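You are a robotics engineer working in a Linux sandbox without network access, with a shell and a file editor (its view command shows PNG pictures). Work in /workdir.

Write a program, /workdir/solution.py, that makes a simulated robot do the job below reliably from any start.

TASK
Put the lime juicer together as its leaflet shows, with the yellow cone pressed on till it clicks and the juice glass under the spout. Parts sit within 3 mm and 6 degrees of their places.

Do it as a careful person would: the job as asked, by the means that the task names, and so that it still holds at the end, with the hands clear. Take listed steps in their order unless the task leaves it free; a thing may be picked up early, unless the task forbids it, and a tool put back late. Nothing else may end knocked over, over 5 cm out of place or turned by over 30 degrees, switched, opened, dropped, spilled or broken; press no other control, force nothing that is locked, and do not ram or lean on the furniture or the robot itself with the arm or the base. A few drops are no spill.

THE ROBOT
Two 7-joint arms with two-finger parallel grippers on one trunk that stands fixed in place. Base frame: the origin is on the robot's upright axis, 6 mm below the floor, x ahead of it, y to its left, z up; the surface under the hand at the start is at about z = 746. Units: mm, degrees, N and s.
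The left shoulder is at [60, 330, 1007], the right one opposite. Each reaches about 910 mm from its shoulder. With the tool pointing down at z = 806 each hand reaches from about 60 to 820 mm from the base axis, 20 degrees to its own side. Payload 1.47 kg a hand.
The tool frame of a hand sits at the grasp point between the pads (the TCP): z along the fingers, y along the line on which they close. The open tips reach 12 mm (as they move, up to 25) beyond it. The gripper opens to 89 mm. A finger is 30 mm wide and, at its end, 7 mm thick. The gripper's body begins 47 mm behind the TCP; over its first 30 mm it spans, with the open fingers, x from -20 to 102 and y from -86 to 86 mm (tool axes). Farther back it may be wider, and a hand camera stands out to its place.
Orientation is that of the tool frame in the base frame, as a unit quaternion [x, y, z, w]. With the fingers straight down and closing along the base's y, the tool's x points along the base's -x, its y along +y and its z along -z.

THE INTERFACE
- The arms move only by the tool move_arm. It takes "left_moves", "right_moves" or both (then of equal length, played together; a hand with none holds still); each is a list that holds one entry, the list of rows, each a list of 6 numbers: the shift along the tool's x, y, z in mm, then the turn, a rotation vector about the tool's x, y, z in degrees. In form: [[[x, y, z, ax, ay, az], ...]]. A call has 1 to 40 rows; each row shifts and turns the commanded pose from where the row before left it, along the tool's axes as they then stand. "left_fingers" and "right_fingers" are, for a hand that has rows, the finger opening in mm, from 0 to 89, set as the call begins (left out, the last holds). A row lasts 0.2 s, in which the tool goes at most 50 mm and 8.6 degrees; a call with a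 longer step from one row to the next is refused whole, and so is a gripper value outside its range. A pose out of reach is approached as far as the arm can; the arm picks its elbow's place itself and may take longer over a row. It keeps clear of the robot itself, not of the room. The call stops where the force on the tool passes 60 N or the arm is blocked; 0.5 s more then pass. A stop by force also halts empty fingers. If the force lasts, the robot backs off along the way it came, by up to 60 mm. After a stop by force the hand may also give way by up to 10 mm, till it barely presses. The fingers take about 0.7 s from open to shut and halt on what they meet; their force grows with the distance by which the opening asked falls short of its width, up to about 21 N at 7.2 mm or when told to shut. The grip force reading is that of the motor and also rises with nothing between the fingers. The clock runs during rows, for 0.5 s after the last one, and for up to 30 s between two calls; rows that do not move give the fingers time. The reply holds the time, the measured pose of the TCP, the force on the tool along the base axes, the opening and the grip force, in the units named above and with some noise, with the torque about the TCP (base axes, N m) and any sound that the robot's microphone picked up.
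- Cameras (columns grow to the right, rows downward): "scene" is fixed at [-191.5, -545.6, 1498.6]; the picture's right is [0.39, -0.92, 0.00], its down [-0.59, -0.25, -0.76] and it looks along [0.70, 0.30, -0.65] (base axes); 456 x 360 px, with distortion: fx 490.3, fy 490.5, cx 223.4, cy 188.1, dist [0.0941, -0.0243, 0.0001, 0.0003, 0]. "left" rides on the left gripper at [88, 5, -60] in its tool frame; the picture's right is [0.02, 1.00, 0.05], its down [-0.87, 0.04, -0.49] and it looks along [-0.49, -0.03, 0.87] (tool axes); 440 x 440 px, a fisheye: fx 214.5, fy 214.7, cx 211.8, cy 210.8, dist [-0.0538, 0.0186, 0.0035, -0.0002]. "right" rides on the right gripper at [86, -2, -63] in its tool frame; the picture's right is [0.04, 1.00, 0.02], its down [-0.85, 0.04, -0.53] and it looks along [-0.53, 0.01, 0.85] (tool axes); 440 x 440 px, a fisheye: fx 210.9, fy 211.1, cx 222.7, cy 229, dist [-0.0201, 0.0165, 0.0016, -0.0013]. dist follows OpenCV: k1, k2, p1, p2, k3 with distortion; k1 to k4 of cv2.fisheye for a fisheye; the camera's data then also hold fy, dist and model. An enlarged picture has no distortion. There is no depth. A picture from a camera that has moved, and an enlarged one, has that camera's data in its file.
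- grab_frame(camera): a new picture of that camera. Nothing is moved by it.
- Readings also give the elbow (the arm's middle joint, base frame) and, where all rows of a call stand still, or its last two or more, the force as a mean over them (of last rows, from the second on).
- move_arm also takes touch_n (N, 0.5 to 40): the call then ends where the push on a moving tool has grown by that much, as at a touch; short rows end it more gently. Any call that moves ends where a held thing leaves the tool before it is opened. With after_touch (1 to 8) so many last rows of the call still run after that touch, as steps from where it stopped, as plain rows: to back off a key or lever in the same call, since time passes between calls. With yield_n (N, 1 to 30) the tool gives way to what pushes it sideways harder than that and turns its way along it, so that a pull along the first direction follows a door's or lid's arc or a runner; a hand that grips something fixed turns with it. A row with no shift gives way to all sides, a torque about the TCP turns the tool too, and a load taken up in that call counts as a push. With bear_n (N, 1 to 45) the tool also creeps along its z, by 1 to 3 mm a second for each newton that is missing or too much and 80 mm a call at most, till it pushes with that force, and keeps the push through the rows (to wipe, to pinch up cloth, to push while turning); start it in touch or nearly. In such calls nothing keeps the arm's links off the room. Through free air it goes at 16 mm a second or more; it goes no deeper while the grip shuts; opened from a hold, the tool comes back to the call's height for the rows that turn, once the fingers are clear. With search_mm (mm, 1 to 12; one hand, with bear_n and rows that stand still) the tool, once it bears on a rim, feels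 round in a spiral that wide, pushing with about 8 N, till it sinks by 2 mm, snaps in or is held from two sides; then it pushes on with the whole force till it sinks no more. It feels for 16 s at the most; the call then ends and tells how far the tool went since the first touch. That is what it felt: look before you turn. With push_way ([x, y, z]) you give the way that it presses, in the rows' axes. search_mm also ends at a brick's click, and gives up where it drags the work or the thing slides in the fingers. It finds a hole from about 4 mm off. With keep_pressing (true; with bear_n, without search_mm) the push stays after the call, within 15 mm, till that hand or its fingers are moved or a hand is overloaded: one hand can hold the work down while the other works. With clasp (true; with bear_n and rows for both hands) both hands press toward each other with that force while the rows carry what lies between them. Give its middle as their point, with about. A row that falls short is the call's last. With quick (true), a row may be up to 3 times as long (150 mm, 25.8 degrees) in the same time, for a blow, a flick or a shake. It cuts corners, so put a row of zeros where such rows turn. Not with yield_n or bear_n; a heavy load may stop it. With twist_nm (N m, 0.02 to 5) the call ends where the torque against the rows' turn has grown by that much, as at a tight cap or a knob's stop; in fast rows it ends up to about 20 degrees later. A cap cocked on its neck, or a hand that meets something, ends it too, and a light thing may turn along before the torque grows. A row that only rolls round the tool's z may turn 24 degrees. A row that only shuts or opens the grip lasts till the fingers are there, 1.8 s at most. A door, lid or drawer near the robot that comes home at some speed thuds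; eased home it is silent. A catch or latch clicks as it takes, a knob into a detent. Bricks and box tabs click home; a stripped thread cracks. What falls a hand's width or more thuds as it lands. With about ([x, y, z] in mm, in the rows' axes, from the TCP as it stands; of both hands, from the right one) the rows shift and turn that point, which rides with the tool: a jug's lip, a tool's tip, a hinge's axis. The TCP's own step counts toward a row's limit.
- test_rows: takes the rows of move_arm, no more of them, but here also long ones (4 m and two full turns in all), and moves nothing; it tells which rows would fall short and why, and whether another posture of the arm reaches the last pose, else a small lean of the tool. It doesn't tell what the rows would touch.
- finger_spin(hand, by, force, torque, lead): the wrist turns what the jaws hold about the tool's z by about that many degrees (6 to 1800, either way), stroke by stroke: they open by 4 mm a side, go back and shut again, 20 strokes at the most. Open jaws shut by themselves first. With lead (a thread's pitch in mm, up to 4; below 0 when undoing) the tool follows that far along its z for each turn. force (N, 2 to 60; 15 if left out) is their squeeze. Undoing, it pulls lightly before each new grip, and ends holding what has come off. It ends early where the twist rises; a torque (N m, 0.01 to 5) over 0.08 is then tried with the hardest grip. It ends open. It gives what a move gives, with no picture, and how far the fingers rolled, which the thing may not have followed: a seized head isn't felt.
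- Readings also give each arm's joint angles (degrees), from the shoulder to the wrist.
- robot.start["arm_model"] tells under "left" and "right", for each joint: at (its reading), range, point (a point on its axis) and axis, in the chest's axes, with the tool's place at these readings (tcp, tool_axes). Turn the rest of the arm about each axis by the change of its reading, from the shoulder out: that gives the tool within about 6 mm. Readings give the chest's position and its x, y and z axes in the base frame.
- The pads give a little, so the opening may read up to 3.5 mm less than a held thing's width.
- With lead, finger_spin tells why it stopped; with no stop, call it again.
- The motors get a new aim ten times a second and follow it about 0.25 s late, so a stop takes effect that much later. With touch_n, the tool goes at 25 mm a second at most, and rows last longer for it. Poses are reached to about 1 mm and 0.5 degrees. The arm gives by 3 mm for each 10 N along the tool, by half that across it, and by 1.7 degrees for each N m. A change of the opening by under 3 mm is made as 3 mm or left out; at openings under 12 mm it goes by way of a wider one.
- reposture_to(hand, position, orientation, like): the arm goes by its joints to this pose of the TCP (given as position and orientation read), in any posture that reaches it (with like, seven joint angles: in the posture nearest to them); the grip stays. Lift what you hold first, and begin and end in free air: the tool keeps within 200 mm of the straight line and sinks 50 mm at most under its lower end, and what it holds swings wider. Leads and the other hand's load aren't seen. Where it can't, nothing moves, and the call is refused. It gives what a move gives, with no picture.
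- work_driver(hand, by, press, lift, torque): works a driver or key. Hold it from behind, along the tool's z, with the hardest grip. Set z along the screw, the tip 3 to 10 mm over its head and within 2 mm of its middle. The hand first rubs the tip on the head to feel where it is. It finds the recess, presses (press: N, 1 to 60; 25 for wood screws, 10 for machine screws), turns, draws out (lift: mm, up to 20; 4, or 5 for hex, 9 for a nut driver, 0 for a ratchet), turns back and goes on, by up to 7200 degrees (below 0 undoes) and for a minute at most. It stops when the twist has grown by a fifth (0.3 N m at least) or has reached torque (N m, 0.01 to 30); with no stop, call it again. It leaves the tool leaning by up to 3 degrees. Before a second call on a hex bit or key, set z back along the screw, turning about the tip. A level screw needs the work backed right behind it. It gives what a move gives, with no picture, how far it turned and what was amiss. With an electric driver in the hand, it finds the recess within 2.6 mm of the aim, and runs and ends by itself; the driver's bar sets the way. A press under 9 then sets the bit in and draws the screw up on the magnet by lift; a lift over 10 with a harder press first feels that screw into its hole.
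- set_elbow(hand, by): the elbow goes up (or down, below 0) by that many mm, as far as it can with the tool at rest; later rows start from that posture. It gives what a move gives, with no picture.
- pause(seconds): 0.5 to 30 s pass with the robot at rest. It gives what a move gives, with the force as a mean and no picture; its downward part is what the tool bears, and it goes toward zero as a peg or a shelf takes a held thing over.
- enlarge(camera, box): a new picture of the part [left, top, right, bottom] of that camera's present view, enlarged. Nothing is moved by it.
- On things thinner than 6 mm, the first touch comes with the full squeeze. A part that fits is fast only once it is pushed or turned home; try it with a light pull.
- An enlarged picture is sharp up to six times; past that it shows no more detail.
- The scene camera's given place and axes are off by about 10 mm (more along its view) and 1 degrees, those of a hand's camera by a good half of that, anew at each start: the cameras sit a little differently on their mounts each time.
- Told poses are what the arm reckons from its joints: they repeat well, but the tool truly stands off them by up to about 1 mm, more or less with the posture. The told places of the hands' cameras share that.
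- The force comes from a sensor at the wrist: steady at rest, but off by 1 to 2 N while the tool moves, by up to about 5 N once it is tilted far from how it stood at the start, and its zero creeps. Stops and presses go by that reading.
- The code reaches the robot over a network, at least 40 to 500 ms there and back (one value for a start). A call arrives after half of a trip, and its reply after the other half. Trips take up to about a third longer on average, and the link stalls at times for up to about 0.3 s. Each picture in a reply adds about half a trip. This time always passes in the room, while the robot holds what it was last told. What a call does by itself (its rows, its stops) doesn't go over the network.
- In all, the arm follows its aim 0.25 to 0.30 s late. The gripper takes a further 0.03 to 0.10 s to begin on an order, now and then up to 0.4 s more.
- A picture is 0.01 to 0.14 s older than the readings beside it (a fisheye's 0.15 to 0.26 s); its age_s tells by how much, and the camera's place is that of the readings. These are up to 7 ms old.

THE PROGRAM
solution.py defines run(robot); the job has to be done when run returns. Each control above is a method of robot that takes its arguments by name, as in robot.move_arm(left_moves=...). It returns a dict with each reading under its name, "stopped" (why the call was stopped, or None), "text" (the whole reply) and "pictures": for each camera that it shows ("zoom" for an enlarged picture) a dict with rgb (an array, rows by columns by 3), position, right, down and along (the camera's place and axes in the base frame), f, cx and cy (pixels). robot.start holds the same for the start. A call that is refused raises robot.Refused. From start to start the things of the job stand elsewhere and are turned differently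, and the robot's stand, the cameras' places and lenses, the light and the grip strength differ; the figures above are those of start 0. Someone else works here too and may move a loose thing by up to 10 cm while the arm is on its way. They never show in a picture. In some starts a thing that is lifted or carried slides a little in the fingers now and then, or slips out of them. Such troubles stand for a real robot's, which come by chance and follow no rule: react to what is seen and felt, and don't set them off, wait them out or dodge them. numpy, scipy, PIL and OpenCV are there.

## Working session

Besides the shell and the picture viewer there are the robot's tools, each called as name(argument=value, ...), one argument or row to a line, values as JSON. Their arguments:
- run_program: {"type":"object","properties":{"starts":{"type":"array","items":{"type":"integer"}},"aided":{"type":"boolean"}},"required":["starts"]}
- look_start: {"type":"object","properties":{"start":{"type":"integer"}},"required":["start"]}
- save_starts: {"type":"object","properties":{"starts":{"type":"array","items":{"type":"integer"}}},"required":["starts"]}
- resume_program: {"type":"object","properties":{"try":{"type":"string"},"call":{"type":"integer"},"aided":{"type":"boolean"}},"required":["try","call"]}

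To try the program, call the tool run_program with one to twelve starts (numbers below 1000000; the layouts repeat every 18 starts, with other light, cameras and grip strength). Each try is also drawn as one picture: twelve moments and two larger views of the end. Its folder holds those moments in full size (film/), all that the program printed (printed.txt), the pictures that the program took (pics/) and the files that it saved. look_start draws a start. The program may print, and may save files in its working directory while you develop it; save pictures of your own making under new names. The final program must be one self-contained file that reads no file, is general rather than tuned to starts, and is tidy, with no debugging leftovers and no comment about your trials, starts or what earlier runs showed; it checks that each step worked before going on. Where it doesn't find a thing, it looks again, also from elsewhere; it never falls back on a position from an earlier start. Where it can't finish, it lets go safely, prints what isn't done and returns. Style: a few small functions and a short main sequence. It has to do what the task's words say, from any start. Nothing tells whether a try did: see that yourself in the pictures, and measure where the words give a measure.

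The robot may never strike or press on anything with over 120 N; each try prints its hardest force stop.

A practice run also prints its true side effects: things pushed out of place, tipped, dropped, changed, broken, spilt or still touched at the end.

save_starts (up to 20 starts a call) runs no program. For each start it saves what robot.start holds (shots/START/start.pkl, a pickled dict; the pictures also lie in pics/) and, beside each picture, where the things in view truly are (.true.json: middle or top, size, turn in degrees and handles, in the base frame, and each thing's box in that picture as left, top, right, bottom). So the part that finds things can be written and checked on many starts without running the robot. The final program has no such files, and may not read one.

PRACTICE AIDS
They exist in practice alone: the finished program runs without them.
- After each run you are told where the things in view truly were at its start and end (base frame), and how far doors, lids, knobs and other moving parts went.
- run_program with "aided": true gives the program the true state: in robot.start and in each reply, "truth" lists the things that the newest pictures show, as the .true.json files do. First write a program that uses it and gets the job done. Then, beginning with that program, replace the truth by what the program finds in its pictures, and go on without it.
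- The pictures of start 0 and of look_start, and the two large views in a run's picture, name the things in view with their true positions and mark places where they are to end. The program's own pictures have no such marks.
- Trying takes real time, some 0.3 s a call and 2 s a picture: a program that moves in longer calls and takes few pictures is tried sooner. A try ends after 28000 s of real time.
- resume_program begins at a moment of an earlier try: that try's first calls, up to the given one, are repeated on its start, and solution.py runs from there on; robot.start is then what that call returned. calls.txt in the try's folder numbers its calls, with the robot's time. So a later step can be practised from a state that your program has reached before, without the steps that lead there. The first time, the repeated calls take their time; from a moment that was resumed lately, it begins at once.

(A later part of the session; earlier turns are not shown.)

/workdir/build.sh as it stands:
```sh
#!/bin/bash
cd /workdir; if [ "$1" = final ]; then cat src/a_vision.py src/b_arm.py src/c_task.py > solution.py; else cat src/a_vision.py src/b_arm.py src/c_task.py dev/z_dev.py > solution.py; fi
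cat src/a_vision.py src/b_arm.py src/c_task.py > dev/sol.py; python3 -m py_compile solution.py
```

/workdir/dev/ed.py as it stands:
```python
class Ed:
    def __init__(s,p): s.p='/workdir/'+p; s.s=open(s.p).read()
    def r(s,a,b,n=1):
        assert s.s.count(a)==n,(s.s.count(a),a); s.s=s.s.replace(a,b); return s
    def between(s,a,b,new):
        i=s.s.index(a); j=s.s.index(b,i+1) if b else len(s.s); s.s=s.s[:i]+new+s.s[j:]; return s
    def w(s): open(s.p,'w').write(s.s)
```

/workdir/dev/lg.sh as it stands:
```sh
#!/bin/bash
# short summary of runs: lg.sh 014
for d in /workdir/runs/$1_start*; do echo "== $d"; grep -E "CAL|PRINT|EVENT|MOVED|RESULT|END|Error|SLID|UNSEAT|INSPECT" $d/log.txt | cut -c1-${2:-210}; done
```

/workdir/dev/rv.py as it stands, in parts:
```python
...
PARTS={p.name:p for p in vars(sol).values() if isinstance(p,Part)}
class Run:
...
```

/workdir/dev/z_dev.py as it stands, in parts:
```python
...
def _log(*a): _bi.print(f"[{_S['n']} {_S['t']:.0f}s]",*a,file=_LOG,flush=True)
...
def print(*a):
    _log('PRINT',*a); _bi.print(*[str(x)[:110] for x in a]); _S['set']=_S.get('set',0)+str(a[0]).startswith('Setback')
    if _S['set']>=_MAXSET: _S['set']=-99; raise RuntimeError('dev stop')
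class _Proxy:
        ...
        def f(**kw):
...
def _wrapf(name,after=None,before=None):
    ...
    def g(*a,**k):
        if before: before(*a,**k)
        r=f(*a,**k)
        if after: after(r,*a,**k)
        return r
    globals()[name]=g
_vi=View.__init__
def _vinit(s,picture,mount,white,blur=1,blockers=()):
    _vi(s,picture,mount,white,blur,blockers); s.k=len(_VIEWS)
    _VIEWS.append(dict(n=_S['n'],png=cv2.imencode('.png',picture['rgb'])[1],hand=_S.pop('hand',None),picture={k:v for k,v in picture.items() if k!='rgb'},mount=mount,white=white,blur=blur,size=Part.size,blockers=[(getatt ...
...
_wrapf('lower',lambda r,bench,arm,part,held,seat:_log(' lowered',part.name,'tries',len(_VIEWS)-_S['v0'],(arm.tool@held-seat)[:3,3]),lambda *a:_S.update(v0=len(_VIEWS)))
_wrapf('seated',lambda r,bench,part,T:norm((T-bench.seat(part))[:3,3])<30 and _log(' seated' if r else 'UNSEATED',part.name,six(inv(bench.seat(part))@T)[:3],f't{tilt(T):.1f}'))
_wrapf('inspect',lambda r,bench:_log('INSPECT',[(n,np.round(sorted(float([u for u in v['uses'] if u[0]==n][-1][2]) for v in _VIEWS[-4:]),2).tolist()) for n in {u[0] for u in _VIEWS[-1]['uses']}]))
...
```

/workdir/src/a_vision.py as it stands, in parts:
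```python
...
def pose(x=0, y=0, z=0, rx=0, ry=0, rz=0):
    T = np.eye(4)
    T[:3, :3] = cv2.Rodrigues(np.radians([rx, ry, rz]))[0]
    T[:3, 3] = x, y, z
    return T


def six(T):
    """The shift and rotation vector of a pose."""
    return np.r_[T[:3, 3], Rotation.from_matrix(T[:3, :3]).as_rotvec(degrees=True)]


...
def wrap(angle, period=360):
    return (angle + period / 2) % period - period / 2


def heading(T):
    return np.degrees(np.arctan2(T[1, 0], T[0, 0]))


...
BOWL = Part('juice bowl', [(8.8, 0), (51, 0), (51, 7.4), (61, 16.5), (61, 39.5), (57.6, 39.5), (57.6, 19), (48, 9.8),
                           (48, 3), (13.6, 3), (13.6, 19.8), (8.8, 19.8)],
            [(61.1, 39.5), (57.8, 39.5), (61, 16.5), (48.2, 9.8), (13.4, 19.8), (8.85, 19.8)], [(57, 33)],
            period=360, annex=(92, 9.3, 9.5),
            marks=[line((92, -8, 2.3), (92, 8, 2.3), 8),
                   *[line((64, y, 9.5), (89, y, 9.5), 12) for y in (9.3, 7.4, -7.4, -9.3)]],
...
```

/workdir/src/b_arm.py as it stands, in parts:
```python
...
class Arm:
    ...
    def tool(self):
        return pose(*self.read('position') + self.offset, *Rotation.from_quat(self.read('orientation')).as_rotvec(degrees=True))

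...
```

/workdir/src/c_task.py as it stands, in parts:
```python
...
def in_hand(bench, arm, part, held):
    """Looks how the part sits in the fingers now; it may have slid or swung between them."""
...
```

```bash
cd /workdir/dev && python3 - <<'E'
from ed import Ed
Ed('src/a_vision.py').r("- .15 * abs(a) / reach * (reach < 180)","- min(abs(a), 15) / 150").w()
Ed('src/c_task.py').r("""    last = bench.lost.pop(part, None)
""","").r("""    if last is not None:
        yield last
""","""    if part in bench.lost:
        yield bench.lost[part]
""").w()
E
../build.sh; cat > t_hand.py <<'E'
"""re-run in_hand on logged views: t_hand.py FIRSTRUN [names]"""
from rv import *
import re,types,collections
np.set_printoptions(precision=1,suppress=True,linewidth=200)
TN={'yellow cone':'small cone','orange cone':'large cone'}
first=int(sys.argv[1]); only=[a for a in sys.argv[2:] if a[0]!='-']
S=[]; _s=sol.scores
def sc(v,p,P,*a,**k):
    r=_s(v,p,P,*a,**k)
    if len(P)==1: S.append(round(float(r[0]),2))
    return r
sol.scores=sc
for d in sorted(glob.glob('/workdir/runs/*/views.pkl')):
    r,st=map(int,re.findall(r'(\d+)_start(\d+)',d)[0])
    if r<first: continue
    R=Run(f'{r}_{st}')
    for k,v in enumerate(R.V):
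        if not v.get('hand') or (R.V[k-1].get('hand') and '-a' not in sys.argv): continue
        name=v['uses'][-1][0]; part=PARTS[name]
        if only and not set(name.split())&set(only): continue
        view=R.view(k); tool,held=v['hand']; S.clear()
        try: h=in_hand(types.SimpleNamespace(look=lambda *a:view),types.SimpleNamespace(tool=tool,grips=lambda:True),part,held)
        except Trouble as e: print(r,st,k,name,e,S); continue
        t=v['truth'].get(TN.get(name,name)); T=tool@h
        err=''
        if t: err=f"ERR {(T@pose(z=part.height/2))[:3,3]-t['centre']+pose(rz=t['yaw']-90)[:3,0]*part.size*15.5*(part is BOWL)} yaw {wrap(heading(T)-t['yaw']+90,part.period) if part.period else 0:.1f} tt {t['tilt']}"
        print(r,st,k,name,S,six(pose(z=-12)@h@inv(held)@pose(z=12)),err)
E
OMP_NUM_THREADS=1 python3 t_hand.py 16
```

```text
16 3 13 drip cup [0.65, 0.64, 0.64] [-1.1 -0.1  0.1  0.  -0.1 -0. ] ERR [ 0.3 -0.6 -1.5] yaw 0.0 tt 0
16 3 17 drip grid [0.83, 0.83, 0.83] [-0.4 -0.1  0.  -0.  -0.1  0. ] ERR [ 0.3 -0.8 -0. ] yaw 0.4 tt 0
16 3 21 drive spindle [0.77, 0.65, 0.78] [-3.5  0.   7.1 -0.4  0.7  0.8] ERR [ 0.2 -0.7 -0.6] yaw -3.6 tt 1
16 3 25 juice glass [0.35, 0.35, 0.35] [-0.1 -0.1  0.2 -0.1  0.  -0. ] ERR [ 0.2  0.3 -0.7] yaw 0.0 tt 0
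16 5 18 drip cup [0.85, 0.84, 0.84] [ 0.7  0.  -0.3  0.   0.  -0. ] ERR [-0.9 -0.5  0.3] yaw 0.0 tt 0
16 5 22 drip grid [0.84, 0.85, 0.85] [-0.9  0.6  0.1 -0.1 -0.2  0.2] ERR [ 1.3  0.8 -0.6] yaw 0.1 tt 0
16 5 26 drive spindle [0.74, 0.55, 0.72] [-2.3  0.3  6.4  0.3 -0.2  2. ] ERR [0.7 0.6 0.2] yaw -2.5 tt 0
16 5 31 juice glass [0.49, 0.46, 0.46] [ 0.4  0.   0.3  0.1 -0.  -0. ] ERR [ 0.6 -0.5 -0.3] yaw 0.0 tt 0
16 5 35 juice bowl [0.66, 0.55, 0.66] [-0.3 -0.6  1.5  0.   1.4  0.1] ERR [ 0.5 -0.  -0.9] yaw 4.3 tt 1
16 5 40 pulp sieve [0.83, 0.83, 0.83] [-0.  -0.1  0.1 -0.   0.  -0. ] ERR [-0.4  0.1 -0.5] yaw 0.0 tt 0
16 5 44 yellow cone [0.73, 0.7, 0.7] [ 0.4 -0.3 -0.2 -0.   0.   0. ] ERR [0.4 0.1 0.1] yaw 0.0 tt 0
16 5 48 orange cone [0.78, 0.79, 0.79] [-0.3  0.1  0.1  0.1  0.   0. ] ERR [-0.   0.2 -0.9] yaw 0.0 tt 1
16 5 52 dust cover [0.76, 0.76, 0.76] [ 0.5 -0.1 -0.3  0.   0.1  0. ] ERR [ 0.7 -0.2  0.3] yaw 0.0 tt 0
16 5 74 dust cover [0.76, 0.76, 0.76] [ 0.5 -0.2 -0.   0.1  0.1 -0. ] ERR [ 0.2  0.5 -0.6] yaw 0.0 tt 0
16 5 96 dust cover [0.76, 0.76, 0.76] [ 0.3 -0.1  0.1 -0.2  0.  -0. ] ERR [-0.1  0.6 -0.6] yaw 0.0 tt 0
```

run_program(
  starts=[6,7,8],
  aided=true,
)

```text
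start 6: the program ran to its end; ended at 146 s after 50 calls; force stops 0; side effects: none; picture: runs/017_start6/film.png
truly, at the start (base frame, mm): juicer base middle [568.0, 25.0, 810.0], turned -108.0 degrees; drip cup middle [446.0, -73.0, 760.0], turned 56.0 degrees; drip grid middle [623.0, -260.0, 759.0], turned 146.0 degrees; juice glass middle [495.0, -202.0, 785.0], turned 159.0 degrees; drive spindle middle [485.0, 147.0, 775.0], turned 172.0 degrees; juice bowl middle [642.0, 155.0, 771.0], turned -29.0 degrees; pulp sieve middle [589.0, -125.0, 767.0], turned 5.0 degrees; large cone middle [422.0, -169.0, 776.0], turned 35.0 degrees; dust cover middle [486.0, 257.0, 786.0], turned -168.0 degrees; small cone middle [709.0, 267.0, 771.0], turned -49.0 degrees; pudding sample middle [389.0, -415.0, 764.0], turned -101.0 degrees; draining board middle [556.0, 33.0, 748.0], turned -97.0 degrees; tasting spoon middle [626.0, -351.0, 749.0], turned -131.0 degrees; water beaker middle [511.0, -455.0, 774.0], turned -114.0 degrees; cream pot middle [598.0, -421.0, 762.0], turned -55.0 degrees
truly, at the end (base frame, mm): juicer base middle [568.0, 25.0, 810.0], turned -108.0 degrees; drip cup middle [446.0, -73.0, 760.0], turned 56.0 degrees; drip grid middle [623.0, -260.0, 759.0], turned 146.0 degrees; juice glass middle [495.0, -202.0, 785.0], turned 159.0 degrees; drive spindle middle [485.0, 147.0, 775.0], turned 172.0 degrees; juice bowl middle [641.0, 155.0, 771.0], turned -29.0 degrees; pulp sieve middle [589.0, -125.0, 767.0], turned 5.0 degrees; large cone middle [422.0, -169.0, 776.0], turned 35.0 degrees; dust cover middle [486.0, 257.0, 786.0], turned -168.0 degrees; small cone middle [709.0, 267.0, 771.0], turned -49.0 degrees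; draining board middle [556.0, 33.0, 748.0], turned -97.0 degrees; tasting spoon middle [626.0, -351.0, 749.0], turned -131.0 degrees; pudding sample middle [389.0, -415.0, 764.0], turned -101.0 degrees; napkin middle [563.0, 485.0, 762.0], its own corners [[564.0, 554.0, 744.0], [473.0, 456.0, 747.0], [553.0, 358.0, 744.0], [647.0, 568.0, 745.0]], 29% lying open; cream pot middle [598.0, -421.0, 762.0], turned -55.0 degrees; water beaker middle [511.0, -455.0, 774.0], turned -114.0 degrees
CRASH

start 7: the program ran to its end; ended at 135 s after 49 calls; force stops 0; side effects: none; picture: runs/017_start7/film.png
truly, at the start (base frame, mm): juicer base middle [517.0, 57.0, 807.0], turned -79.0 degrees; drip cup middle [409.0, -51.0, 755.0], turned 164.0 degrees; drip grid middle [647.0, -165.0, 754.0], turned -158.0 degrees; juice glass middle [551.0, -188.0, 782.0], turned -178.0 degrees; drive spindle middle [395.0, 167.0, 770.0], turned 102.0 degrees; juice bowl middle [536.0, 251.0, 767.0], turned 66.0 degrees; pulp sieve middle [600.0, -62.0, 762.0], turned -147.0 degrees; large cone middle [412.0, -148.0, 772.0], turned 149.0 degrees; dust cover middle [374.0, 271.0, 783.0], turned 159.0 degrees; small cone middle [559.0, 379.0, 766.0], turned 47.0 degrees; draining board middle [505.0, 78.0, 742.0], turned -78.0 degrees; pudding sample middle [441.0, -382.0, 756.0], turned -33.0 degrees; water beaker middle [528.0, -352.0, 766.0], turned -83.0 degrees
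truly, at the end (base frame, mm): juicer base middle [517.0, 57.0, 807.0], turned -79.0 degrees; drip cup middle [409.0, -51.0, 755.0], turned 164.0 degrees; drip grid middle [647.0, -165.0, 754.0], turned -158.0 degrees; juice glass middle [551.0, -188.0, 782.0], turned -178.0 degrees; drive spindle middle [395.0, 167.0, 770.0], turned 102.0 degrees; juice bowl middle [536.0, 251.0, 767.0], turned 66.0 degrees; pulp sieve middle [600.0, -62.0, 762.0], turned -147.0 degrees; large cone middle [412.0, -148.0, 772.0], turned 149.0 degrees; dust cover middle [374.0, 271.0, 783.0], turned 159.0 degrees; small cone middle [559.0, 379.0, 766.0], turned 47.0 degrees; draining board middle [505.0, 78.0, 742.0], turned -78.0 degrees; cream pot middle [608.0, -270.0, 754.0], turned -39.0 degrees; water beaker middle [528.0, -352.0, 766.0], turned -83.0 degrees; pudding sample middle [441.0, -382.0, 756.0], turned -33.0 degrees; tasting spoon middle [740.0, -327.0, 742.0], turned -103.0 degrees
CRASH

start 8: the program ran to its end; ended at 128 s after 51 calls; force stops 0; side effects: none; picture: runs/017_start8/film.png
truly, at the start (base frame, mm): juicer base middle [620.0, -36.0, 798.0], turned -65.0 degrees; drip cup middle [534.0, -173.0, 747.0], turned -102.0 degrees; drip grid middle [778.0, -250.0, 746.0], turned 14.0 degrees; juice glass middle [649.0, -250.0, 773.0], turned -131.0 degrees; drive spindle middle [508.0, 70.0, 762.0], turned -178.0 degrees; juice bowl middle [666.0, 124.0, 759.0], turned -110.0 degrees; pulp sieve middle [718.0, -167.0, 754.0], turned -102.0 degrees; large cone middle [533.0, -253.0, 764.0], turned 157.0 degrees; dust cover middle [499.0, 172.0, 774.0], turned 151.0 degrees; small cone middle [651.0, 249.0, 758.0],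 turned 159.0 degrees; draining board middle [614.0, -17.0, 735.0], turned -79.0 degrees; pudding sample middle [546.0, -463.0, 751.0], turned -81.0 degrees; water beaker middle [650.0, -388.0, 762.0], turned -123.0 degrees; napkin middle [596.0, 471.0, 749.0], its own corners [[591.0, 539.0, 731.0], [509.0, 434.0, 734.0], [596.0, 343.0, 731.0], [673.0, 560.0, 732.0]], 29% lying open
truly, at the end (base frame, mm): juicer base middle [620.0, -36.0, 798.0], turned -65.0 degrees; drip cup middle [534.0, -173.0, 747.0], turned -102.0 degrees; drip grid middle [778.0, -250.0, 746.0], turned 14.0 degrees; juice glass middle [649.0, -250.0, 773.0], turned -131.0 degrees; drive spindle middle [508.0, 70.0, 762.0], turned -178.0 degrees; juice bowl middle [666.0, 124.0, 759.0], turned -110.0 degrees; pulp sieve middle [718.0, -167.0, 754.0], turned -102.0 degrees; large cone middle [533.0, -253.0, 764.0], turned 157.0 degrees; dust cover middle [499.0, 172.0, 774.0], turned 151.0 degrees; small cone middle [651.0, 249.0, 758.0], turned 159.0 degrees; draining board middle [614.0, -17.0, 735.0], turned -79.0 degrees; water beaker middle [650.0, -388.0, 762.0], turned -123.0 degrees; pudding sample middle [546.0, -463.0, 751.0], turned -81.0 degrees; tasting spoon middle [776.0, -365.0, 736.0], turned -101.0 degrees; cream pot middle [733.0, -441.0, 749.0], turned -63.0 degrees; napkin middle [596.0, 471.0, 749.0], its own corners [[591.0, 539.0, 731.0], [509.0, 434.0, 734.0], [596.0, 343.0, 731.0], [673.0, 560.0, 732.0]], 29% lying open
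CRASH
```

```bash
cd /workdir; dev/lg.sh 017
```

```text
== /workdir/runs/017_start6
[15 38s] CAL left [-1.5, 0.4, -5.6, -0.3, -0.3, -0.7] size 0.9567 min 0.85 [603.9  14.1 751.6] h162.4 t0.0 ERR [ 0.5  0.6 -0.9] yaw 0.4 truetilt 0
[31 76s] CAL right [3.5, -4.4, 1.4, -0.6, -0.1, 0.2] size 0.9600 min 0.86 [603.7  12.8 751.1] h162.3 t0.0 ERR [ 0.1 -0.6 -1.1] yaw 0.3 truetilt 0
[47 143s] PRINT CRASH
TypeError: <lambda>() takes 4 positional arguments but 5 were given
[50 143s] RESULT BAD 9 cup 134.6 grid 320.7/74 spindle 205.5/10 glass 246.0 bowl 194.2/79 sieve 191.9 cone 308.1 cone 294.4 cover 310.9
[50 143s] END cpu 37 views 17 low elbow 1205.1
== /workdir/runs/017_start7
[15 37s] CAL left [4.1, -3.0, -3.9, 0.9, 0.5, 0.3] size 1.0093 min 0.91 [555.8  64.2 746.6] h-169.3 t0.0 ERR [ 0.3 -0.3  0.3] yaw -0.3 truetilt 0
[31 70s] CAL right [-6.2, 1.3, -12.3, -0.3, -0.4, 0.1] size 1.0063 min 0.90 [556.   63.5 747.4] h-169.5 t0.0 ERR [ 0.6 -1.   0.9] yaw -0.5 truetilt 0
[46 132s] PRINT CRASH
TypeError: <lambda>() takes 4 positional arguments but 5 were given
[49 132s] RESULT BAD 9 cup 109.6 grid 282.0/-79 spindle 218.7/1 glass 252.1 bowl 226.4/145 sieve 193.0 cone 347.3 cone 297.0 cover 318.5
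[49 132s] END cpu 37 views 17 low elbow 1212.1
== /workdir/runs/017_start8
[15 34s] CAL right [-1.6, 3.3, 5.7, 0.2, -0.1, 0.3] size 0.9733 min 0.87 [654.  -20.2 740. ] h-154.5 t0.0 ERR [-0.3 -0.2  0.6] yaw 0.5 truetilt 0
[31 64s] CAL left [1.1, -1.3, -2.7, 0.6, -0.2, -0.1] size 0.9711 min 0.84 [653.9 -19.9 740.8] h-154.6 t0.0 ERR [-0.3  0.1  1.2] yaw 0.4 truetilt 0
[48 127s] PRINT CRASH
TypeError: <lambda>() takes 4 positional arguments but 5 were given
[51 127s] RESULT BAD 9 cup 118.9 grid 282.7/79 spindle 200.8/-23 glass 207.7 bowl 179.0/-45 sieve 209.1 cone 304.3 cone 299.9 cover 291.9
[51 127s] END cpu 36 views 17 low elbow 1172.0
```

```bash
cd /workdir/dev && python3 - <<'E'
from ed import Ed
Ed('dev/z_dev.py').r("""        if before: before(*a,**k)
        r=f(*a,**k)
        if after: after(r,*a,**k)
""","""        try:
            if before: before(*a,**k)
        except Exception as e: _log('devError',name,repr(e))
        r=f(*a,**k)
        try:
            if after: after(r,*a,**k)
        except Exception as e: _log('devError',name,repr(e))
""").r("lambda r,bench,part,T:norm","lambda r,bench,part,T,*a:norm").w()
E
../build.sh
```

```text
(no output)
```

run_program(
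  starts=[6,7,8],
  aided=true,
)

```text
start 6: the program ran to its end; ended at 516 s after 163 calls; force stops 0; side effects: jc base is still touched; picture: runs/018_start6/film.png
truly, at the start (base frame, mm): juicer base middle [568.0, 25.0, 810.0], turned -108.0 degrees; drip cup middle [446.0, -73.0, 760.0], turned 56.0 degrees; drip grid middle [623.0, -260.0, 759.0], turned 146.0 degrees; juice glass middle [495.0, -202.0, 785.0], turned 159.0 degrees; drive spindle middle [485.0, 147.0, 775.0], turned 172.0 degrees; juice bowl middle [642.0, 155.0, 771.0], turned -29.0 degrees; pulp sieve middle [589.0, -125.0, 767.0], turned 5.0 degrees; large cone middle [422.0, -169.0, 776.0], turned 35.0 degrees; dust cover middle [486.0, 257.0, 786.0], turned -168.0 degrees; small cone middle [709.0, 267.0, 771.0], turned -49.0 degrees; pudding sample middle [389.0, -415.0, 764.0], turned -101.0 degrees; draining board middle [556.0, 33.0, 748.0], turned -97.0 degrees; tasting spoon middle [626.0, -351.0, 749.0], turned -131.0 degrees; water beaker middle [511.0, -455.0, 774.0], turned -114.0 degrees; cream pot middle [598.0, -421.0, 762.0], turned -55.0 degrees
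truly, at the end (base frame, mm): juicer base middle [568.0, 25.0, 810.0], turned -108.0 degrees; drip cup middle [517.0, 42.0, 766.0], turned 65.0 degrees; drip grid middle [516.0, 42.0, 768.0], turned -108.0 degrees; juice glass middle [495.0, -202.0, 785.0], turned 159.0 degrees; drive spindle middle [615.0, 4.0, 869.0], turned 125.0 degrees; juice bowl middle [642.0, 155.0, 771.0], turned -29.0 degrees; pulp sieve middle [589.0, -125.0, 767.0], turned 5.0 degrees; large cone middle [422.0, -169.0, 776.0], turned 35.0 degrees; dust cover middle [486.0, 257.0, 786.0], turned -168.0 degrees; small cone middle [709.0, 267.0, 771.0], turned -49.0 degrees; draining board middle [556.0, 33.0, 748.0], turned -97.0 degrees; tasting tray leaflet middle [878.0, -177.0, 881.0], turned -88.0 degrees; pudding sample middle [389.0, -415.0, 764.0], turned -101.0 degrees; water beaker middle [511.0, -455.0, 774.0], turned -114.0 degrees; juicer leaflet middle [867.0, 330.0, 881.0], turned -88.0 degrees; cream pot middle [598.0, -421.0, 762.0], turned -55.0 degrees
Setback: stopped in row 3 (left hand): the held thing left the tool; the commanded pose is now the measured on
Setback: the fingers met something on their way to the drive spindle.
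Setback: the fingers met something on their way to the drive spindle.
CRASH

start 7: the program ran to its end; ended at 799 s after 404 calls; force stops 0; side effects: none; picture: runs/018_start7/film.png
truly, at the start (base frame, mm): juicer base middle [517.0, 57.0, 807.0], turned -79.0 degrees; drip cup middle [409.0, -51.0, 755.0], turned 164.0 degrees; drip grid middle [647.0, -165.0, 754.0], turned -158.0 degrees; juice glass middle [551.0, -188.0, 782.0], turned -178.0 degrees; drive spindle middle [395.0, 167.0, 770.0], turned 102.0 degrees; juice bowl middle [536.0, 251.0, 767.0], turned 66.0 degrees; pulp sieve middle [600.0, -62.0, 762.0], turned -147.0 degrees; large cone middle [412.0, -148.0, 772.0], turned 149.0 degrees; dust cover middle [374.0, 271.0, 783.0], turned 159.0 degrees; small cone middle [559.0, 379.0, 766.0], turned 47.0 degrees; draining board middle [505.0, 78.0, 742.0], turned -78.0 degrees; pudding sample middle [441.0, -382.0, 756.0], turned -33.0 degrees; water beaker middle [528.0, -352.0, 766.0], turned -83.0 degrees
truly, at the end (base frame, mm): juicer base middle [517.0, 57.0, 807.0], turned -79.0 degrees; drip cup middle [460.0, 47.0, 760.0], turned 161.0 degrees; drip grid middle [461.0, 47.0, 763.0], turned -78.0 degrees; juice glass middle [451.0, 39.0, 805.0], turned -149.0 degrees; juice bowl middle [540.0, 60.0, 881.0], turned -78.0 degrees; pulp sieve middle [555.0, 62.0, 901.0], turned -139.0 degrees; large cone middle [556.0, 63.0, 922.0], turned 178.0 degrees; dust cover middle [555.0, 62.0, 944.0], turned 138.0 degrees; small cone middle [556.0, 63.0, 914.0], turned 15.0 degrees; pudding sample middle [441.0, -382.0, 756.0], turned -33.0 degrees; water beaker middle [528.0, -352.0, 766.0], turned -83.0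 degrees; napkin middle [474.0, 549.0, 756.0], its own corners [[467.0, 618.0, 737.0], [389.0, 509.0, 740.0], [481.0, 422.0, 737.0], [547.0, 642.0, 739.0]], 29% lying open; cream pot middle [608.0, -270.0, 754.0], turned -39.0 degrees
Setback: the drip cup does not go into its seat.
Setback: the drip cup does not go into its seat.
The juicer is together.

start 8: the program ran to its end; ended at 469 s after 228 calls; force stops 0; side effects: none; picture: runs/018_start8/film.png
truly, at the start (base frame, mm): juicer base middle [620.0, -36.0, 798.0], turned -65.0 degrees; drip cup middle [534.0, -173.0, 747.0], turned -102.0 degrees; drip grid middle [778.0, -250.0, 746.0], turned 14.0 degrees; juice glass middle [649.0, -250.0, 773.0], turned -131.0 degrees; drive spindle middle [508.0, 70.0, 762.0], turned -178.0 degrees; juice bowl middle [666.0, 124.0, 759.0], turned -110.0 degrees; pulp sieve middle [718.0, -167.0, 754.0], turned -102.0 degrees; large cone middle [533.0, -253.0, 764.0], turned 157.0 degrees; dust cover middle [499.0, 172.0, 774.0], turned 151.0 degrees; small cone middle [651.0, 249.0, 758.0], turned 159.0 degrees; draining board middle [614.0, -17.0, 735.0], turned -79.0 degrees; pudding sample middle [546.0, -463.0, 751.0], turned -81.0 degrees; water beaker middle [650.0, -388.0, 762.0], turned -123.0 degrees; napkin middle [596.0, 471.0, 749.0], its own corners [[591.0, 539.0, 731.0], [509.0, 434.0, 734.0], [596.0, 343.0, 731.0], [673.0, 560.0, 732.0]], 29% lying open
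truly, at the end (base frame, mm): juicer base middle [620.0, -36.0, 798.0], turned -65.0 degrees; drip cup middle [570.0, -59.0, 753.0], turned -57.0 degrees; drip grid middle [571.0, -58.0, 756.0], turned 113.0 degrees; juice glass middle [570.0, -61.0, 796.0], turned -111.0 degrees; drive spindle middle [654.0, -20.0, 866.0], turned -155.0 degrees; juice bowl middle [639.0, -27.0, 869.0], turned -65.0 degrees; pulp sieve middle [654.0, -22.0, 888.0], turned -89.0 degrees; large cone middle [533.0, -253.0, 764.0], turned 157.0 degrees; dust cover middle [499.0, 172.0, 774.0], turned 151.0 degrees; small cone middle [658.0, 265.0, 758.0], turned 160.0 degrees; napkin middle [596.0, 471.0, 749.0], its own corners [[591.0, 539.0, 731.0], [509.0, 434.0, 734.0], [596.0, 343.0, 731.0], [673.0, 560.0, 732.0]], 29% lying open; juicer leaflet middle [919.0, 272.0, 853.0], turned -73.0 degrees; draining board middle [614.0, -17.0, 735.0], turned -79.0 degrees; pudding sample middle [546.0, -463.0, 751.0], turned -81.0 degrees; lid middle [49.0, -611.0, 999.0], turned -64.0 degrees; water beaker middle [650.0, -388.0, 762.0], turned -123.0 degrees
Setback: the drive spindle is not where it was.
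Setback: the drive spindle is not where it was.
Setback: stopped in row 4 (left hand): the held thing left the tool; the commanded pose is now the measured on
CRASH
```

```bash
cd /workdir; dev/lg.sh 018 | grep -v CAL
```

```text
== /workdir/runs/018_start6
[91 238s] EVENT ['stopped in row 3 (left hand): the held thing left the tool; the commanded pose is now the measured one']
[91 238s] PRINT Setback: stopped in row 3 (left hand): the held thing left the tool; the commanded pose is now the measured one.
[101 257s] INSPECT [('juicer base', [0.05, 0.14, 0.4, 0.41]), ('drive spindle', [-0.02, -0.02, 0.13, 0.3]), ('drip grid', [0.38, 0.71, 0.87, 0.87])]
[125 374s] PRINT Setback: the fingers met something on their way to the drive spindle.
[135 393s] INSPECT [('juicer base', [0.05, 0.14, 0.38, 0.41]), ('drive spindle', [-0.03, -0.02, 0.15, 0.28]), ('drip grid', [0.37, 0.71, 0.87, 0.87])]
[160 514s] PRINT Setback: the fingers met something on their way to the drive spindle.
[160 514s] PRINT CRASH
    if _S['set']>=_MAXSET: _S['set']=-99; raise RuntimeError('dev stop')
RuntimeError: dev stop
[163 514s] RESULT BAD 7 cup 1.5 grid 0.6/0 spindle 17.4/-37/t90 glass 246.0 bowl 194.4/79 sieve 191.9 cone 308.1 cone 294.4 cover 310.9
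[163 514s] END cpu 156 views 53 low elbow 1156.0
== /workdir/runs/018_start7
[66 167s] SLID drip cup v21 slid/firm/used [0.84, 0.74, 0.84] change [-1.5 -0.3  1.5  0.3 -3.8 -0. ] [461.3  46.8 768.3] h10.7 t3.3 ERR [-0.2 -0.3 -0.8] yaw 0.0 truetilt 3
[105 229s] PRINT Setback: the drip cup does not go into its seat.
[115 245s] INSPECT [('juicer base', [0.05, 0.07, 0.2, 0.29])]
[138 290s] SLID drip cup v39 slid/firm/used [0.86, 0.72, 0.86] change [-2.   0.   2.   0.6 -5.4 -0. ] [462.4  47.9 767.6] h10.6 t5.7 ERR [-0.4 -0.2 -0.6] yaw 0.0 truetilt 6
[177 352s] PRINT Setback: the drip cup does not go into its seat.
[187 368s] INSPECT [('juicer base', [0.05, 0.08, 0.19, 0.28])]
[214 418s] SLID drip cup v58 slid/firm/used [0.8, 0.76, 0.8] change [-1.9  0.2  2.6  0.3 -2.9 -0. ] [464.2  47.7 767.6] h10.6 t3.0 ERR [-0.2  0.7 -1.5] yaw 0.0 truetilt 3
[322 642s] SLID yellow cone v82 slid/firm/used [0.72, 0.66, 0.72] change [-1.9 -0.   2.7 -0.1  0.9  0. ] [554.3  65.7 929. ] h-19.4 t1.1 ERR [-0.8  1.  -2.6] yaw 0.0 truetilt 0
[356 701s] EVENT ['heard: snap']
[400 790s] INSPECT [('juice glass', [-0.02, 0.16, 0.23, 0.27]), ('dust cover', [0.78, 0.8, 0.81, 0.87])]
[401 797s] PRINT The juicer is together.
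[404 797s] RESULT BAD 1 cup 1.1 grid 1.5/1 spindle 1.6/0 glass 11.3 bowl 1.3/1 sieve 2.6 cone 1.8 cone 1.6 cover 2.6
[404 797s] END cpu 66 views 96 low elbow 1190.0
== /workdir/runs/018_start8
[78 181s] UNSEATED drip grid [ 0.5 -1.6  0. ] t5.8
[96 217s] SLID drive spindle v27 slid/firm/used [0.78, 0.72, 0.78] change [-1.4 -0.7  1.5 -1.2  0.8  5.8] [653.1 -20.9 870.6] h18.9 t1.0 ERR [-1.4 -0.7 -2. ] yaw 2.9 truetilt 0
[143 294s] SLID juice bowl v38 slid/firm/used [0.62, 0.55, 0.61] change [-0.3 -0.8  2.8  0.9 -0.4 -1.7] [654.8 -20.9 916.8] h-153.3 t0.6 ERR [ 1.  -0.6  0.1] yaw 0.7 truetilt 0
[181 373s] PRINT Setback: the drive spindle is not where it was.
[192 392s] INSPECT [('pulp sieve', [0.92, 0.94, 0.94, 0.94]), ('juice glass', [-0.05, -0.03, 0.48, 0.54])]
[206 431s] PRINT Setback: the drive spindle is not where it was.
[216 447s] INSPECT [('pulp sieve', [0.89, 0.93, 0.94, 0.94]), ('juice glass', [-0.08, -0.02, 0.5, 0.52])]
[225 468s] EVENT ['stopped in row 4 (left hand): the held thing left the tool; the commanded pose is now the measured one']
[225 468s] PRINT Setback: stopped in row 4 (left hand): the held thing left the tool; the commanded pose is now the measured one.
[225 468s] PRINT CRASH
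    if _S['set']>=_MAXSET: _S['set']=-99; raise RuntimeError('dev stop')
RuntimeError: dev stop
[228 468s] RESULT BAD 3 cup 1.0 grid 2.4/-2 spindle 0.3/0 glass 1.5 bowl 1.7/0 sieve 2.0 cone 318.6 cone 299.9 cover 291.9
[228 468s] END cpu 52 views 57 low elbow 1112.9
```

```bash
cd /workdir; sed -n '/PLAN drip cup/,$p' runs/018_start7/log.txt | cut -c1-150 | sed 's/ j \[.*//' | head -26; echo ...; grep -v '   mv' runs/018_start7/log.txt | sed -n '/PLAN juice glass/,/PLAN pulp/p' | cut -c1-200; sed -n '/PLAN juice glass/,/PLAN juice bowl/p' runs/018_start7/log.txt | grep '   mv' | sed 's/ j \[.*//'
```

```text
[43 100s] PLAN drip cup left | psi -121 lean 0 str 443 | psi -134 lean 0 str 415 crowd [0. 0.]
[44 132s]    mv l rep [410.8, -51.3, 953.3] F [0.3, -0.2, 0.1] o 88.9
[45 135s]    mv l 6 [410.7, -51.7, 820.9] F [0.0, 0.0, -0.2] o 73.8
[46 135s]  spot drip cup v16 score 0.96 [408.1 -51.2 746.9] h11.6 t0.0 ERR [-0.9 -0.2 -0.3] yaw 0.0 truetilt 0
[47 137s]    mv l 2 [408.0, -51.2, 796.1] F [0.1, 0.0, 0.4] o 73.8
[48 139s]    mv l 8 [408.2, -51.8, 777.6] F [0.1, -0.1, 0.3] o 73.8
[49 141s]    mv l 3 [408.5, -51.3, 777.8] F [0.1, 0.0, 0.5] o 58.8
[50 144s]    mv l 6 [408.7, -50.9, 803.4] F [0.0, -0.2, 0.2] o 58.8
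[51 147s]    mv l 13 [460.1, 46.7, 858.7] F [-0.3, 0.2, 0.1] o 58.8
[52 147s]  spot juicer base v17 score 0.77 [555.5  64.9 746.9] h-169.2 t0.0 ERR [-0.   0.4  0.6] yaw -0.2 truetilt 0
[53 150s]    mv l 4 [460.9, 46.2, 813.3] F [0.3, 0.1, -0.2] o 58.8
[54 150s]  in_hand drip cup v18 slid/firm/used [0.81, 0.83, 0.83] change [ 0.5  0.2 -0.3  0.1 -0.1 -0. ] [460.   46.3 782.7] h10.7 t0.3 ERR [-1.   0.3
[55 152s]    mv l 3 [461.2, 47.2, 794.8] F [0.3, 0.3, 0.3] o 58.8
[56 154s]    mv l 7 [461.5, 46.7, 790.4] F [0.5, 0.2, 0.0] o 58.8
[57 156s]    mv l 3 [461.3, 46.9, 800.9] F [0.3, 0.4, -0.2] o 58.8
[58 156s]  in_hand drip cup v19 slid/firm/used [0.83, 0.81, 0.81] change [ 0.4 -0.2 -0.1  0.1 -0.4 -0. ] [460.   46.8 770.4] h10.7 t0.3 ERR [-2.  -0.2
[59 158s]    mv l 2 [461.1, 46.7, 794.3] F [0.5, 0.2, 0.0] o 58.8
[60 160s]    mv l 7 [461.1, 46.5, 789.4] F [0.1, 0.4, 0.2] o 58.8
[61 161s]    mv l 3 [461.8, 47.4, 800.7] F [-0.1, -0.1, 0.4] o 58.8
[62 161s]  in_hand drip cup v20 slid/firm/used [0.82, 0.79, 0.79] change [-0.1  0.2 -0.1  0.  -0.4  0. ] [460.4  47.4 770.3] h10.7 t0.3 ERR [-1.6  0.4
[63 163s]    mv l 2 [460.2, 47.2, 794.5] F [-0.1, 0.0, 0.2] o 58.8
[64 165s]    mv l 6 [460.7, 46.7, 788.8] F [0.3, 0.1, 0.7] o 58.8
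[65 167s]    mv l 3 [460.3, 46.6, 800.3] F [0.2, 0.2, 0.0] o 58.8
[66 167s] SLID drip cup v21 slid/firm/used [0.84, 0.74, 0.84] change [-1.5 -0.3  1.5  0.3 -3.8 -0. ] [461.3  46.8 768.3] h10.7 t3.3 ERR [-0.2 -0.3 -0.
[67 169s]    mv l 2 [461.3, 46.8, 796.4] F [-0.2, 0.4, 0.1] o 58.8
[68 171s]    mv l 7 [461.3, 46.8, 790.1] F [0.3, -0.1, 0.4] o 58.8
...
[255 499s] PLAN juice glass right | psi -15 lean 0 str 439 | psi -12 lean 0 str 480 crowd [0.  0.5]
[260 508s]  spot juice glass v68 score 0.74 [ 551.8 -188.   746.9] h11.6 t0.0 ERR [ 0.8  0.  -0.4] yaw 0.0 truetilt 0
[266 523s]  spot drip grid v69 score 0.81 [460.8  47.  756.8] h12.2 t0.3 ERR [-0.2  0.1 -0.2] yaw 0.2 truetilt 0
[268 526s]  in_hand juice glass v70 slid/firm/used [0.5, 0.52, 0.52] change [ 0.4  0.  -0.3  0.1 -0.1  0. ] [460.   46.3 793. ] h40.9 t0.1 ERR [1.  1.3 0.7] yaw 0.0 truetilt 0
[270 530s]  lowered juice glass tries 1 [-0.3 -0.4 -0.3]
[273 534s]  spot juice glass v71 score 0.52 [459.8  46.2 770.8] h40.9 t0.1 ERR [0.8 1.1 0.5] yaw 0.0 truetilt 0
[273 534s]  seated juice glass [ 0.4 -0.1 -0. ] t0.1
[273 534s] PLAN juice bowl left | psi 5 lean 0 str 392 | psi -121 lean 0 str 504 crowd [0.  0.5]
[278 544s]  spot juice bowl v72 score 0.90 [522.3 257.7 746.9] h-23.7 t0.0 ERR [ 0.5  0.3 -0.2] yaw 0.3 truetilt 0
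[284 562s]  spot juicer base v73 score 0.71 [556.5  64.1 746.9] h-169.0 t0.0 ERR [ 1.  -0.4  0.6] yaw 0.0 truetilt 0
[286 564s]  in_hand juice bowl v74 slid/firm/used [0.75, 0.75, 0.75] change [ 0.1  0.6 -0.1  0.   0.   0.1] [555.8  63.7 930. ] h-169.8 t0.2 ERR [-0.6  0.  -0. ] yaw 0.2 truetilt 0
[288 572s]  lowered juice bowl tries 1 [ 0.9 -1.1  0.2]
[291 577s]  spot juice bowl v75 score 0.80 [557.4  63.3 861.2] h-169.5 t0.1 ERR [0.  0.3 0.1] yaw -0.5 truetilt 0
[291 577s]  seated juice bowl [-1.4  1.3 -0. ] t0.1
[291 577s] PLAN pulp sieve right | psi -19 lean 0 str 506 | psi -23 lean 0 str 559 crowd [0. 0.]
[256 501s]    mv l 2 [556.2, 64.1, 991.3] F [0.0, 0.0, -0.1] o 28.3
[257 504s]    mv l rep [390.6, 399.5, 1097.3] F [0.5, -0.3, 0.3] o 28.3
[258 506s]    mv r rep [551.1, -188.2, 992.7] F [-0.4, 0.7, -0.5] o 63.7
[259 508s]    mv r 6 [550.9, -188.5, 876.8] F [0.2, 0.8, -0.4] o 66.5
[261 510s]    mv r 2 [551.5, -189.0, 851.7] F [-0.2, 0.9, -0.5] o 66.5
[262 514s]    mv r 15 [551.5, -188.9, 815.4] F [0.0, 0.8, -0.3] o 66.5
[263 516s]    mv r 3 [552.0, -188.8, 816.2] F [-0.3, 0.9, 0.0] o 51.1
[264 518s]    mv r 6 [551.9, -188.3, 842.4] F [-0.3, 1.0, -1.4] o 51.1
[265 523s]    mv r 17 [460.1, 45.7, 914.4] F [-0.1, 0.8, -1.0] o 51.1
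[267 526s]    mv r 4 [459.9, 45.2, 862.0] F [-0.1, 0.6, -1.6] o 51.1
[269 528s]    mv r 3 [460.5, 45.0, 843.7] F [-0.3, 0.8, -1.3] o 51.1
[270 530s]    mv r 4 [460.3, 45.2, 839.8] F [-0.4, 0.9, -0.1] o 51.1
[271 532s]    mv r 3 [460.4, 45.3, 839.8] F [-0.2, 0.9, -0.7] o 63.3
[272 534s]    mv r 6 [459.8, 45.4, 894.3] F [-0.2, 0.8, -0.9] o 63.3
```

```bash
cd /workdir; sed -n '/PLAN drive spindle/,$p' runs/018_start6/log.txt | sed 's/ j \[.*//' | grep -vE "rep|search [^d]" | cut -c1-170 | head -42; echo; sed -n '/PLAN yellow/,$p' runs/018_start8/log.txt | sed 's/ j \[.*//' | grep -vE "rep|search" | cut -c1-170 | (head -14; echo ...; tail -26 | grep -E "^\[")
```

```text
[79 208s] PLAN drive spindle left | psi 16 lean 0 str 387 | psi 13 lean 0 str 569 crowd [0. 0.]
[80 211s]    mv r 6 [514.3, 42.6, 952.2] F [0.4, -0.1, 0.7] o 62.7
[83 220s]    mv l 5 [484.9, 148.1, 863.2] F [-0.4, 0.0, 0.1] o 32.4
[84 220s]  spot drive spindle v25 score 0.83 [484.6 147.8 744.7] h-7.4 t0.0 ERR [-0.4  0.8 -1.4] yaw 0.6 truetilt 0
[85 222s]    mv l 2 [484.7, 147.7, 839.0] F [0.2, 0.0, -0.1] o 32.4
[86 227s]    mv l 19 [485.2, 147.8, 793.3] F [0.0, 0.0, -0.1] o 32.4
[87 229s]    mv l 3 [485.1, 147.8, 793.4] F [0.1, -0.1, 0.2] o 15.3
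[88 232s]    mv l 6 [485.0, 147.3, 819.1] F [0.0, -0.1, -0.7] o 15.3
[89 236s]    mv l 14 [603.5, 14.2, 969.9] F [-0.1, 0.4, -0.4] o 15.3
[90 236s]  spot juicer base v26 score 0.95 [604.   14.2 751.5] h162.5 t0.0 ERR [ 0.6  0.7 -0.9] yaw 0.5 truetilt 0
[91 238s]    mv l 3 [603.6, 14.3, 930.7] F [0.0, 0.0, 0.0] o 0.0
[91 238s] EVENT ['stopped in row 3 (left hand): the held thing left the tool; the commanded pose is now the measured one']
[91 238s] PRINT Setback: stopped in row 3 (left hand): the held thing left the tool; the commanded pose is now the measured one.
[92 240s]    mv l 2 [603.7, 14.7, 951.6] F [0.0, 0.0, -0.5] o 0.0
[94 245s]    mv l 3 [575.4, 23.2, 1011.9] F [-0.2, 0.0, -0.5] o 88.5
[101 257s]  seated drip grid [-0.3 -0.9  0.2] t1.3
[101 257s] INSPECT [('juicer base', [0.05, 0.14, 0.4, 0.41]), ('drive spindle', [-0.02, -0.02, 0.13, 0.3]), ('drip grid', [0.38, 0.71, 0.87, 0.87])]
[104 271s]    mv r 3 [548.2, -178.8, 1011.4] F [0.6, 0.3, 0.6] o 88.8
[112 293s]  search dust cover  v31.. 0.65 cpu 5 [486.7 256.9 751.5] h-7.4 t0.0 ERR [ 0.7 -0.1 -0.4] yaw 0.0 truetilt 0
[112 293s]  search drive spindle  v31.. 0.14 cpu 1 [689.9  65.1 744.7] h-7.4 t0.0 ERR [ 74.9  61.1 -95.4] yaw -42.4 truetilt 90
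[120 331s]  search drive spindle  v35.. 0.18 cpu 1 [669.   25.9 744.7] h0.0 t0.0 ERR [ 54.   21.9 -95.4] yaw -35.0 truetilt 90
[120 331s]  search drive spindle fallen v35.. 0.66 cpu 29 [591.8 -12.6 867.8] h-55.3 t90.6 ERR [ 0.2  0.3 -1.5] yaw -0.3 truetilt 90
[120 331s] PLAN drive spindle left | psi 37 lean 53 str 597 | psi 13 lean 45 str 383 crowd [54.5  0. ]
[122 367s]    mv l 3 [604.0, 53.9, 948.1] F [0.1, -0.6, -0.4] o 31.2
[123 367s]  spot drive spindle v39 score 0.79 [591.7 -12.5 867.8] h-55.4 t90.3 ERR [ 0.3  0.1 -1.4] yaw -0.4 truetilt 90
[124 369s]    mv l 2 [612.2, 42.9, 926.5] F [0.0, -0.3, -0.6] o 31.2
[125 374s]    mv l 19 [622.0, 28.6, 895.2] F [-0.4, -0.2, 0.0] o 31.2
[125 374s] PRINT Setback: the fingers met something on their way to the drive spindle.
[126 376s]    mv l 3 [622.7, 28.3, 951.6] F [-0.5, -0.4, -0.3] o 31.2
[128 381s]    mv l 3 [576.1, 22.9, 1011.9] F [0.2, -0.1, -0.3] o 88.8
[135 393s]  seated drip grid [-0.4 -0.9  0.3] t1.8
[135 393s] INSPECT [('juicer base', [0.05, 0.14, 0.38, 0.41]), ('drive spindle', [-0.03, -0.02, 0.15, 0.28]), ('drip grid', [0.37, 0.71, 0.87, 0.87])]
[145 428s]  search dust cover  v44.. 0.65 cpu 5 [486.7 256.8 751.5] h-7.4 t0.0 ERR [ 0.7 -0.2 -0.4] yaw 0.0 truetilt 0
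[145 428s]  search drive spindle  v44.. 0.15 cpu 1 [656.6  44.6 744.7] h-7.4 t0.0 ERR [ 41.6  40.6 -95.4] yaw -42.4 truetilt 90
[154 469s]  search drive spindle  v48.. 0.20 cpu 1 [584.8 -47.7 744.7] h0.0 t0.0 ERR [-30.2 -51.7 -95.4] yaw -35.0 truetilt 90
[154 469s]  search drive spindle fallen v48.. 0.62 cpu 27 [591.8 -12.3 867.1] h-55.9 t90.9 ERR [ 0.2  0.5 -2.3] yaw -0.9 truetilt 90
[154 469s] PLAN drive spindle left | psi 37 lean 53 str 598 | psi 13 lean 45 str 383 crowd [54.5  0. ]
[157 507s]    mv l 3 [604.2, 53.5, 947.4] F [0.3, -0.6, -0.3] o 31.5
[158 507s]  spot drive spindle v52 score 0.79 [590.2 -13.8 866.9] h-55.4 t90.3 ERR [-1.2 -1.2 -2.2] yaw -0.4 truetilt 90
[159 509s]    mv l 2 [610.9, 41.9, 925.1] F [-0.2, -0.6, -0.3] o 31.5
[160 514s]    mv l 19 [620.6, 27.0, 895.1] F [0.3, -0.5, -0.2] o 31.5
[160 514s] PRINT Setback: the fingers met something on their way to the drive spindle.

[166 338s] PLAN yellow cone left | psi -21 lean 14 str 463 | psi -25 lean 14 str 573 crowd [0. 0.]
[167 340s]    mv r 3 [658.2, -78.8, 988.7] F [0.0, -0.2, 0.2] o 18.1
[170 347s]    mv l 7 [646.7, 248.0, 840.4] F [0.3, 0.2, -0.6] o 55.1
[171 347s]  spot yellow cone v44 score 0.84 [651.  248.3 739.9] h11.2 t0.0 ERR [ 0.  -0.7  0.7] yaw 0.0 truetilt 0
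[172 348s]    mv l 2 [646.3, 250.9, 814.5] F [0.2, 0.2, -0.5] o 55.1
[173 353s]    mv l 18 [646.5, 251.5, 772.4] F [0.2, 0.2, -1.0] o 55.1
[174 354s]    mv l 3 [646.5, 251.0, 772.4] F [0.1, 0.1, -0.7] o 38.9
[175 356s]    mv l 6 [646.5, 251.0, 798.2] F [0.2, 0.1, -1.0] o 38.9
[176 361s]    mv l 18 [650.3, -16.6, 989.7] F [0.2, -0.1, -0.5] o 38.9
[177 361s]  spot drive spindle v45 score 0.42 [658.2 -24.2 837.2] h25.0 t0.0 ERR [ 4.2 -4.2  0.6] yaw 0.0 truetilt 0
[178 365s]    mv l 16 [646.2, 251.0, 812.1] F [0.3, 0.1, -1.1] o 38.9
[179 370s]    mv l 18 [645.9, 251.0, 772.4] F [-0.1, 0.1, 0.0] o 38.9
[180 371s]    mv l 3 [646.0, 251.1, 772.4] F [0.3, 0.4, -0.5] o 52.9
[181 373s]    mv l 7 [646.0, 251.0, 833.8] F [0.3, 0.3, -1.0] o 52.9
...
```

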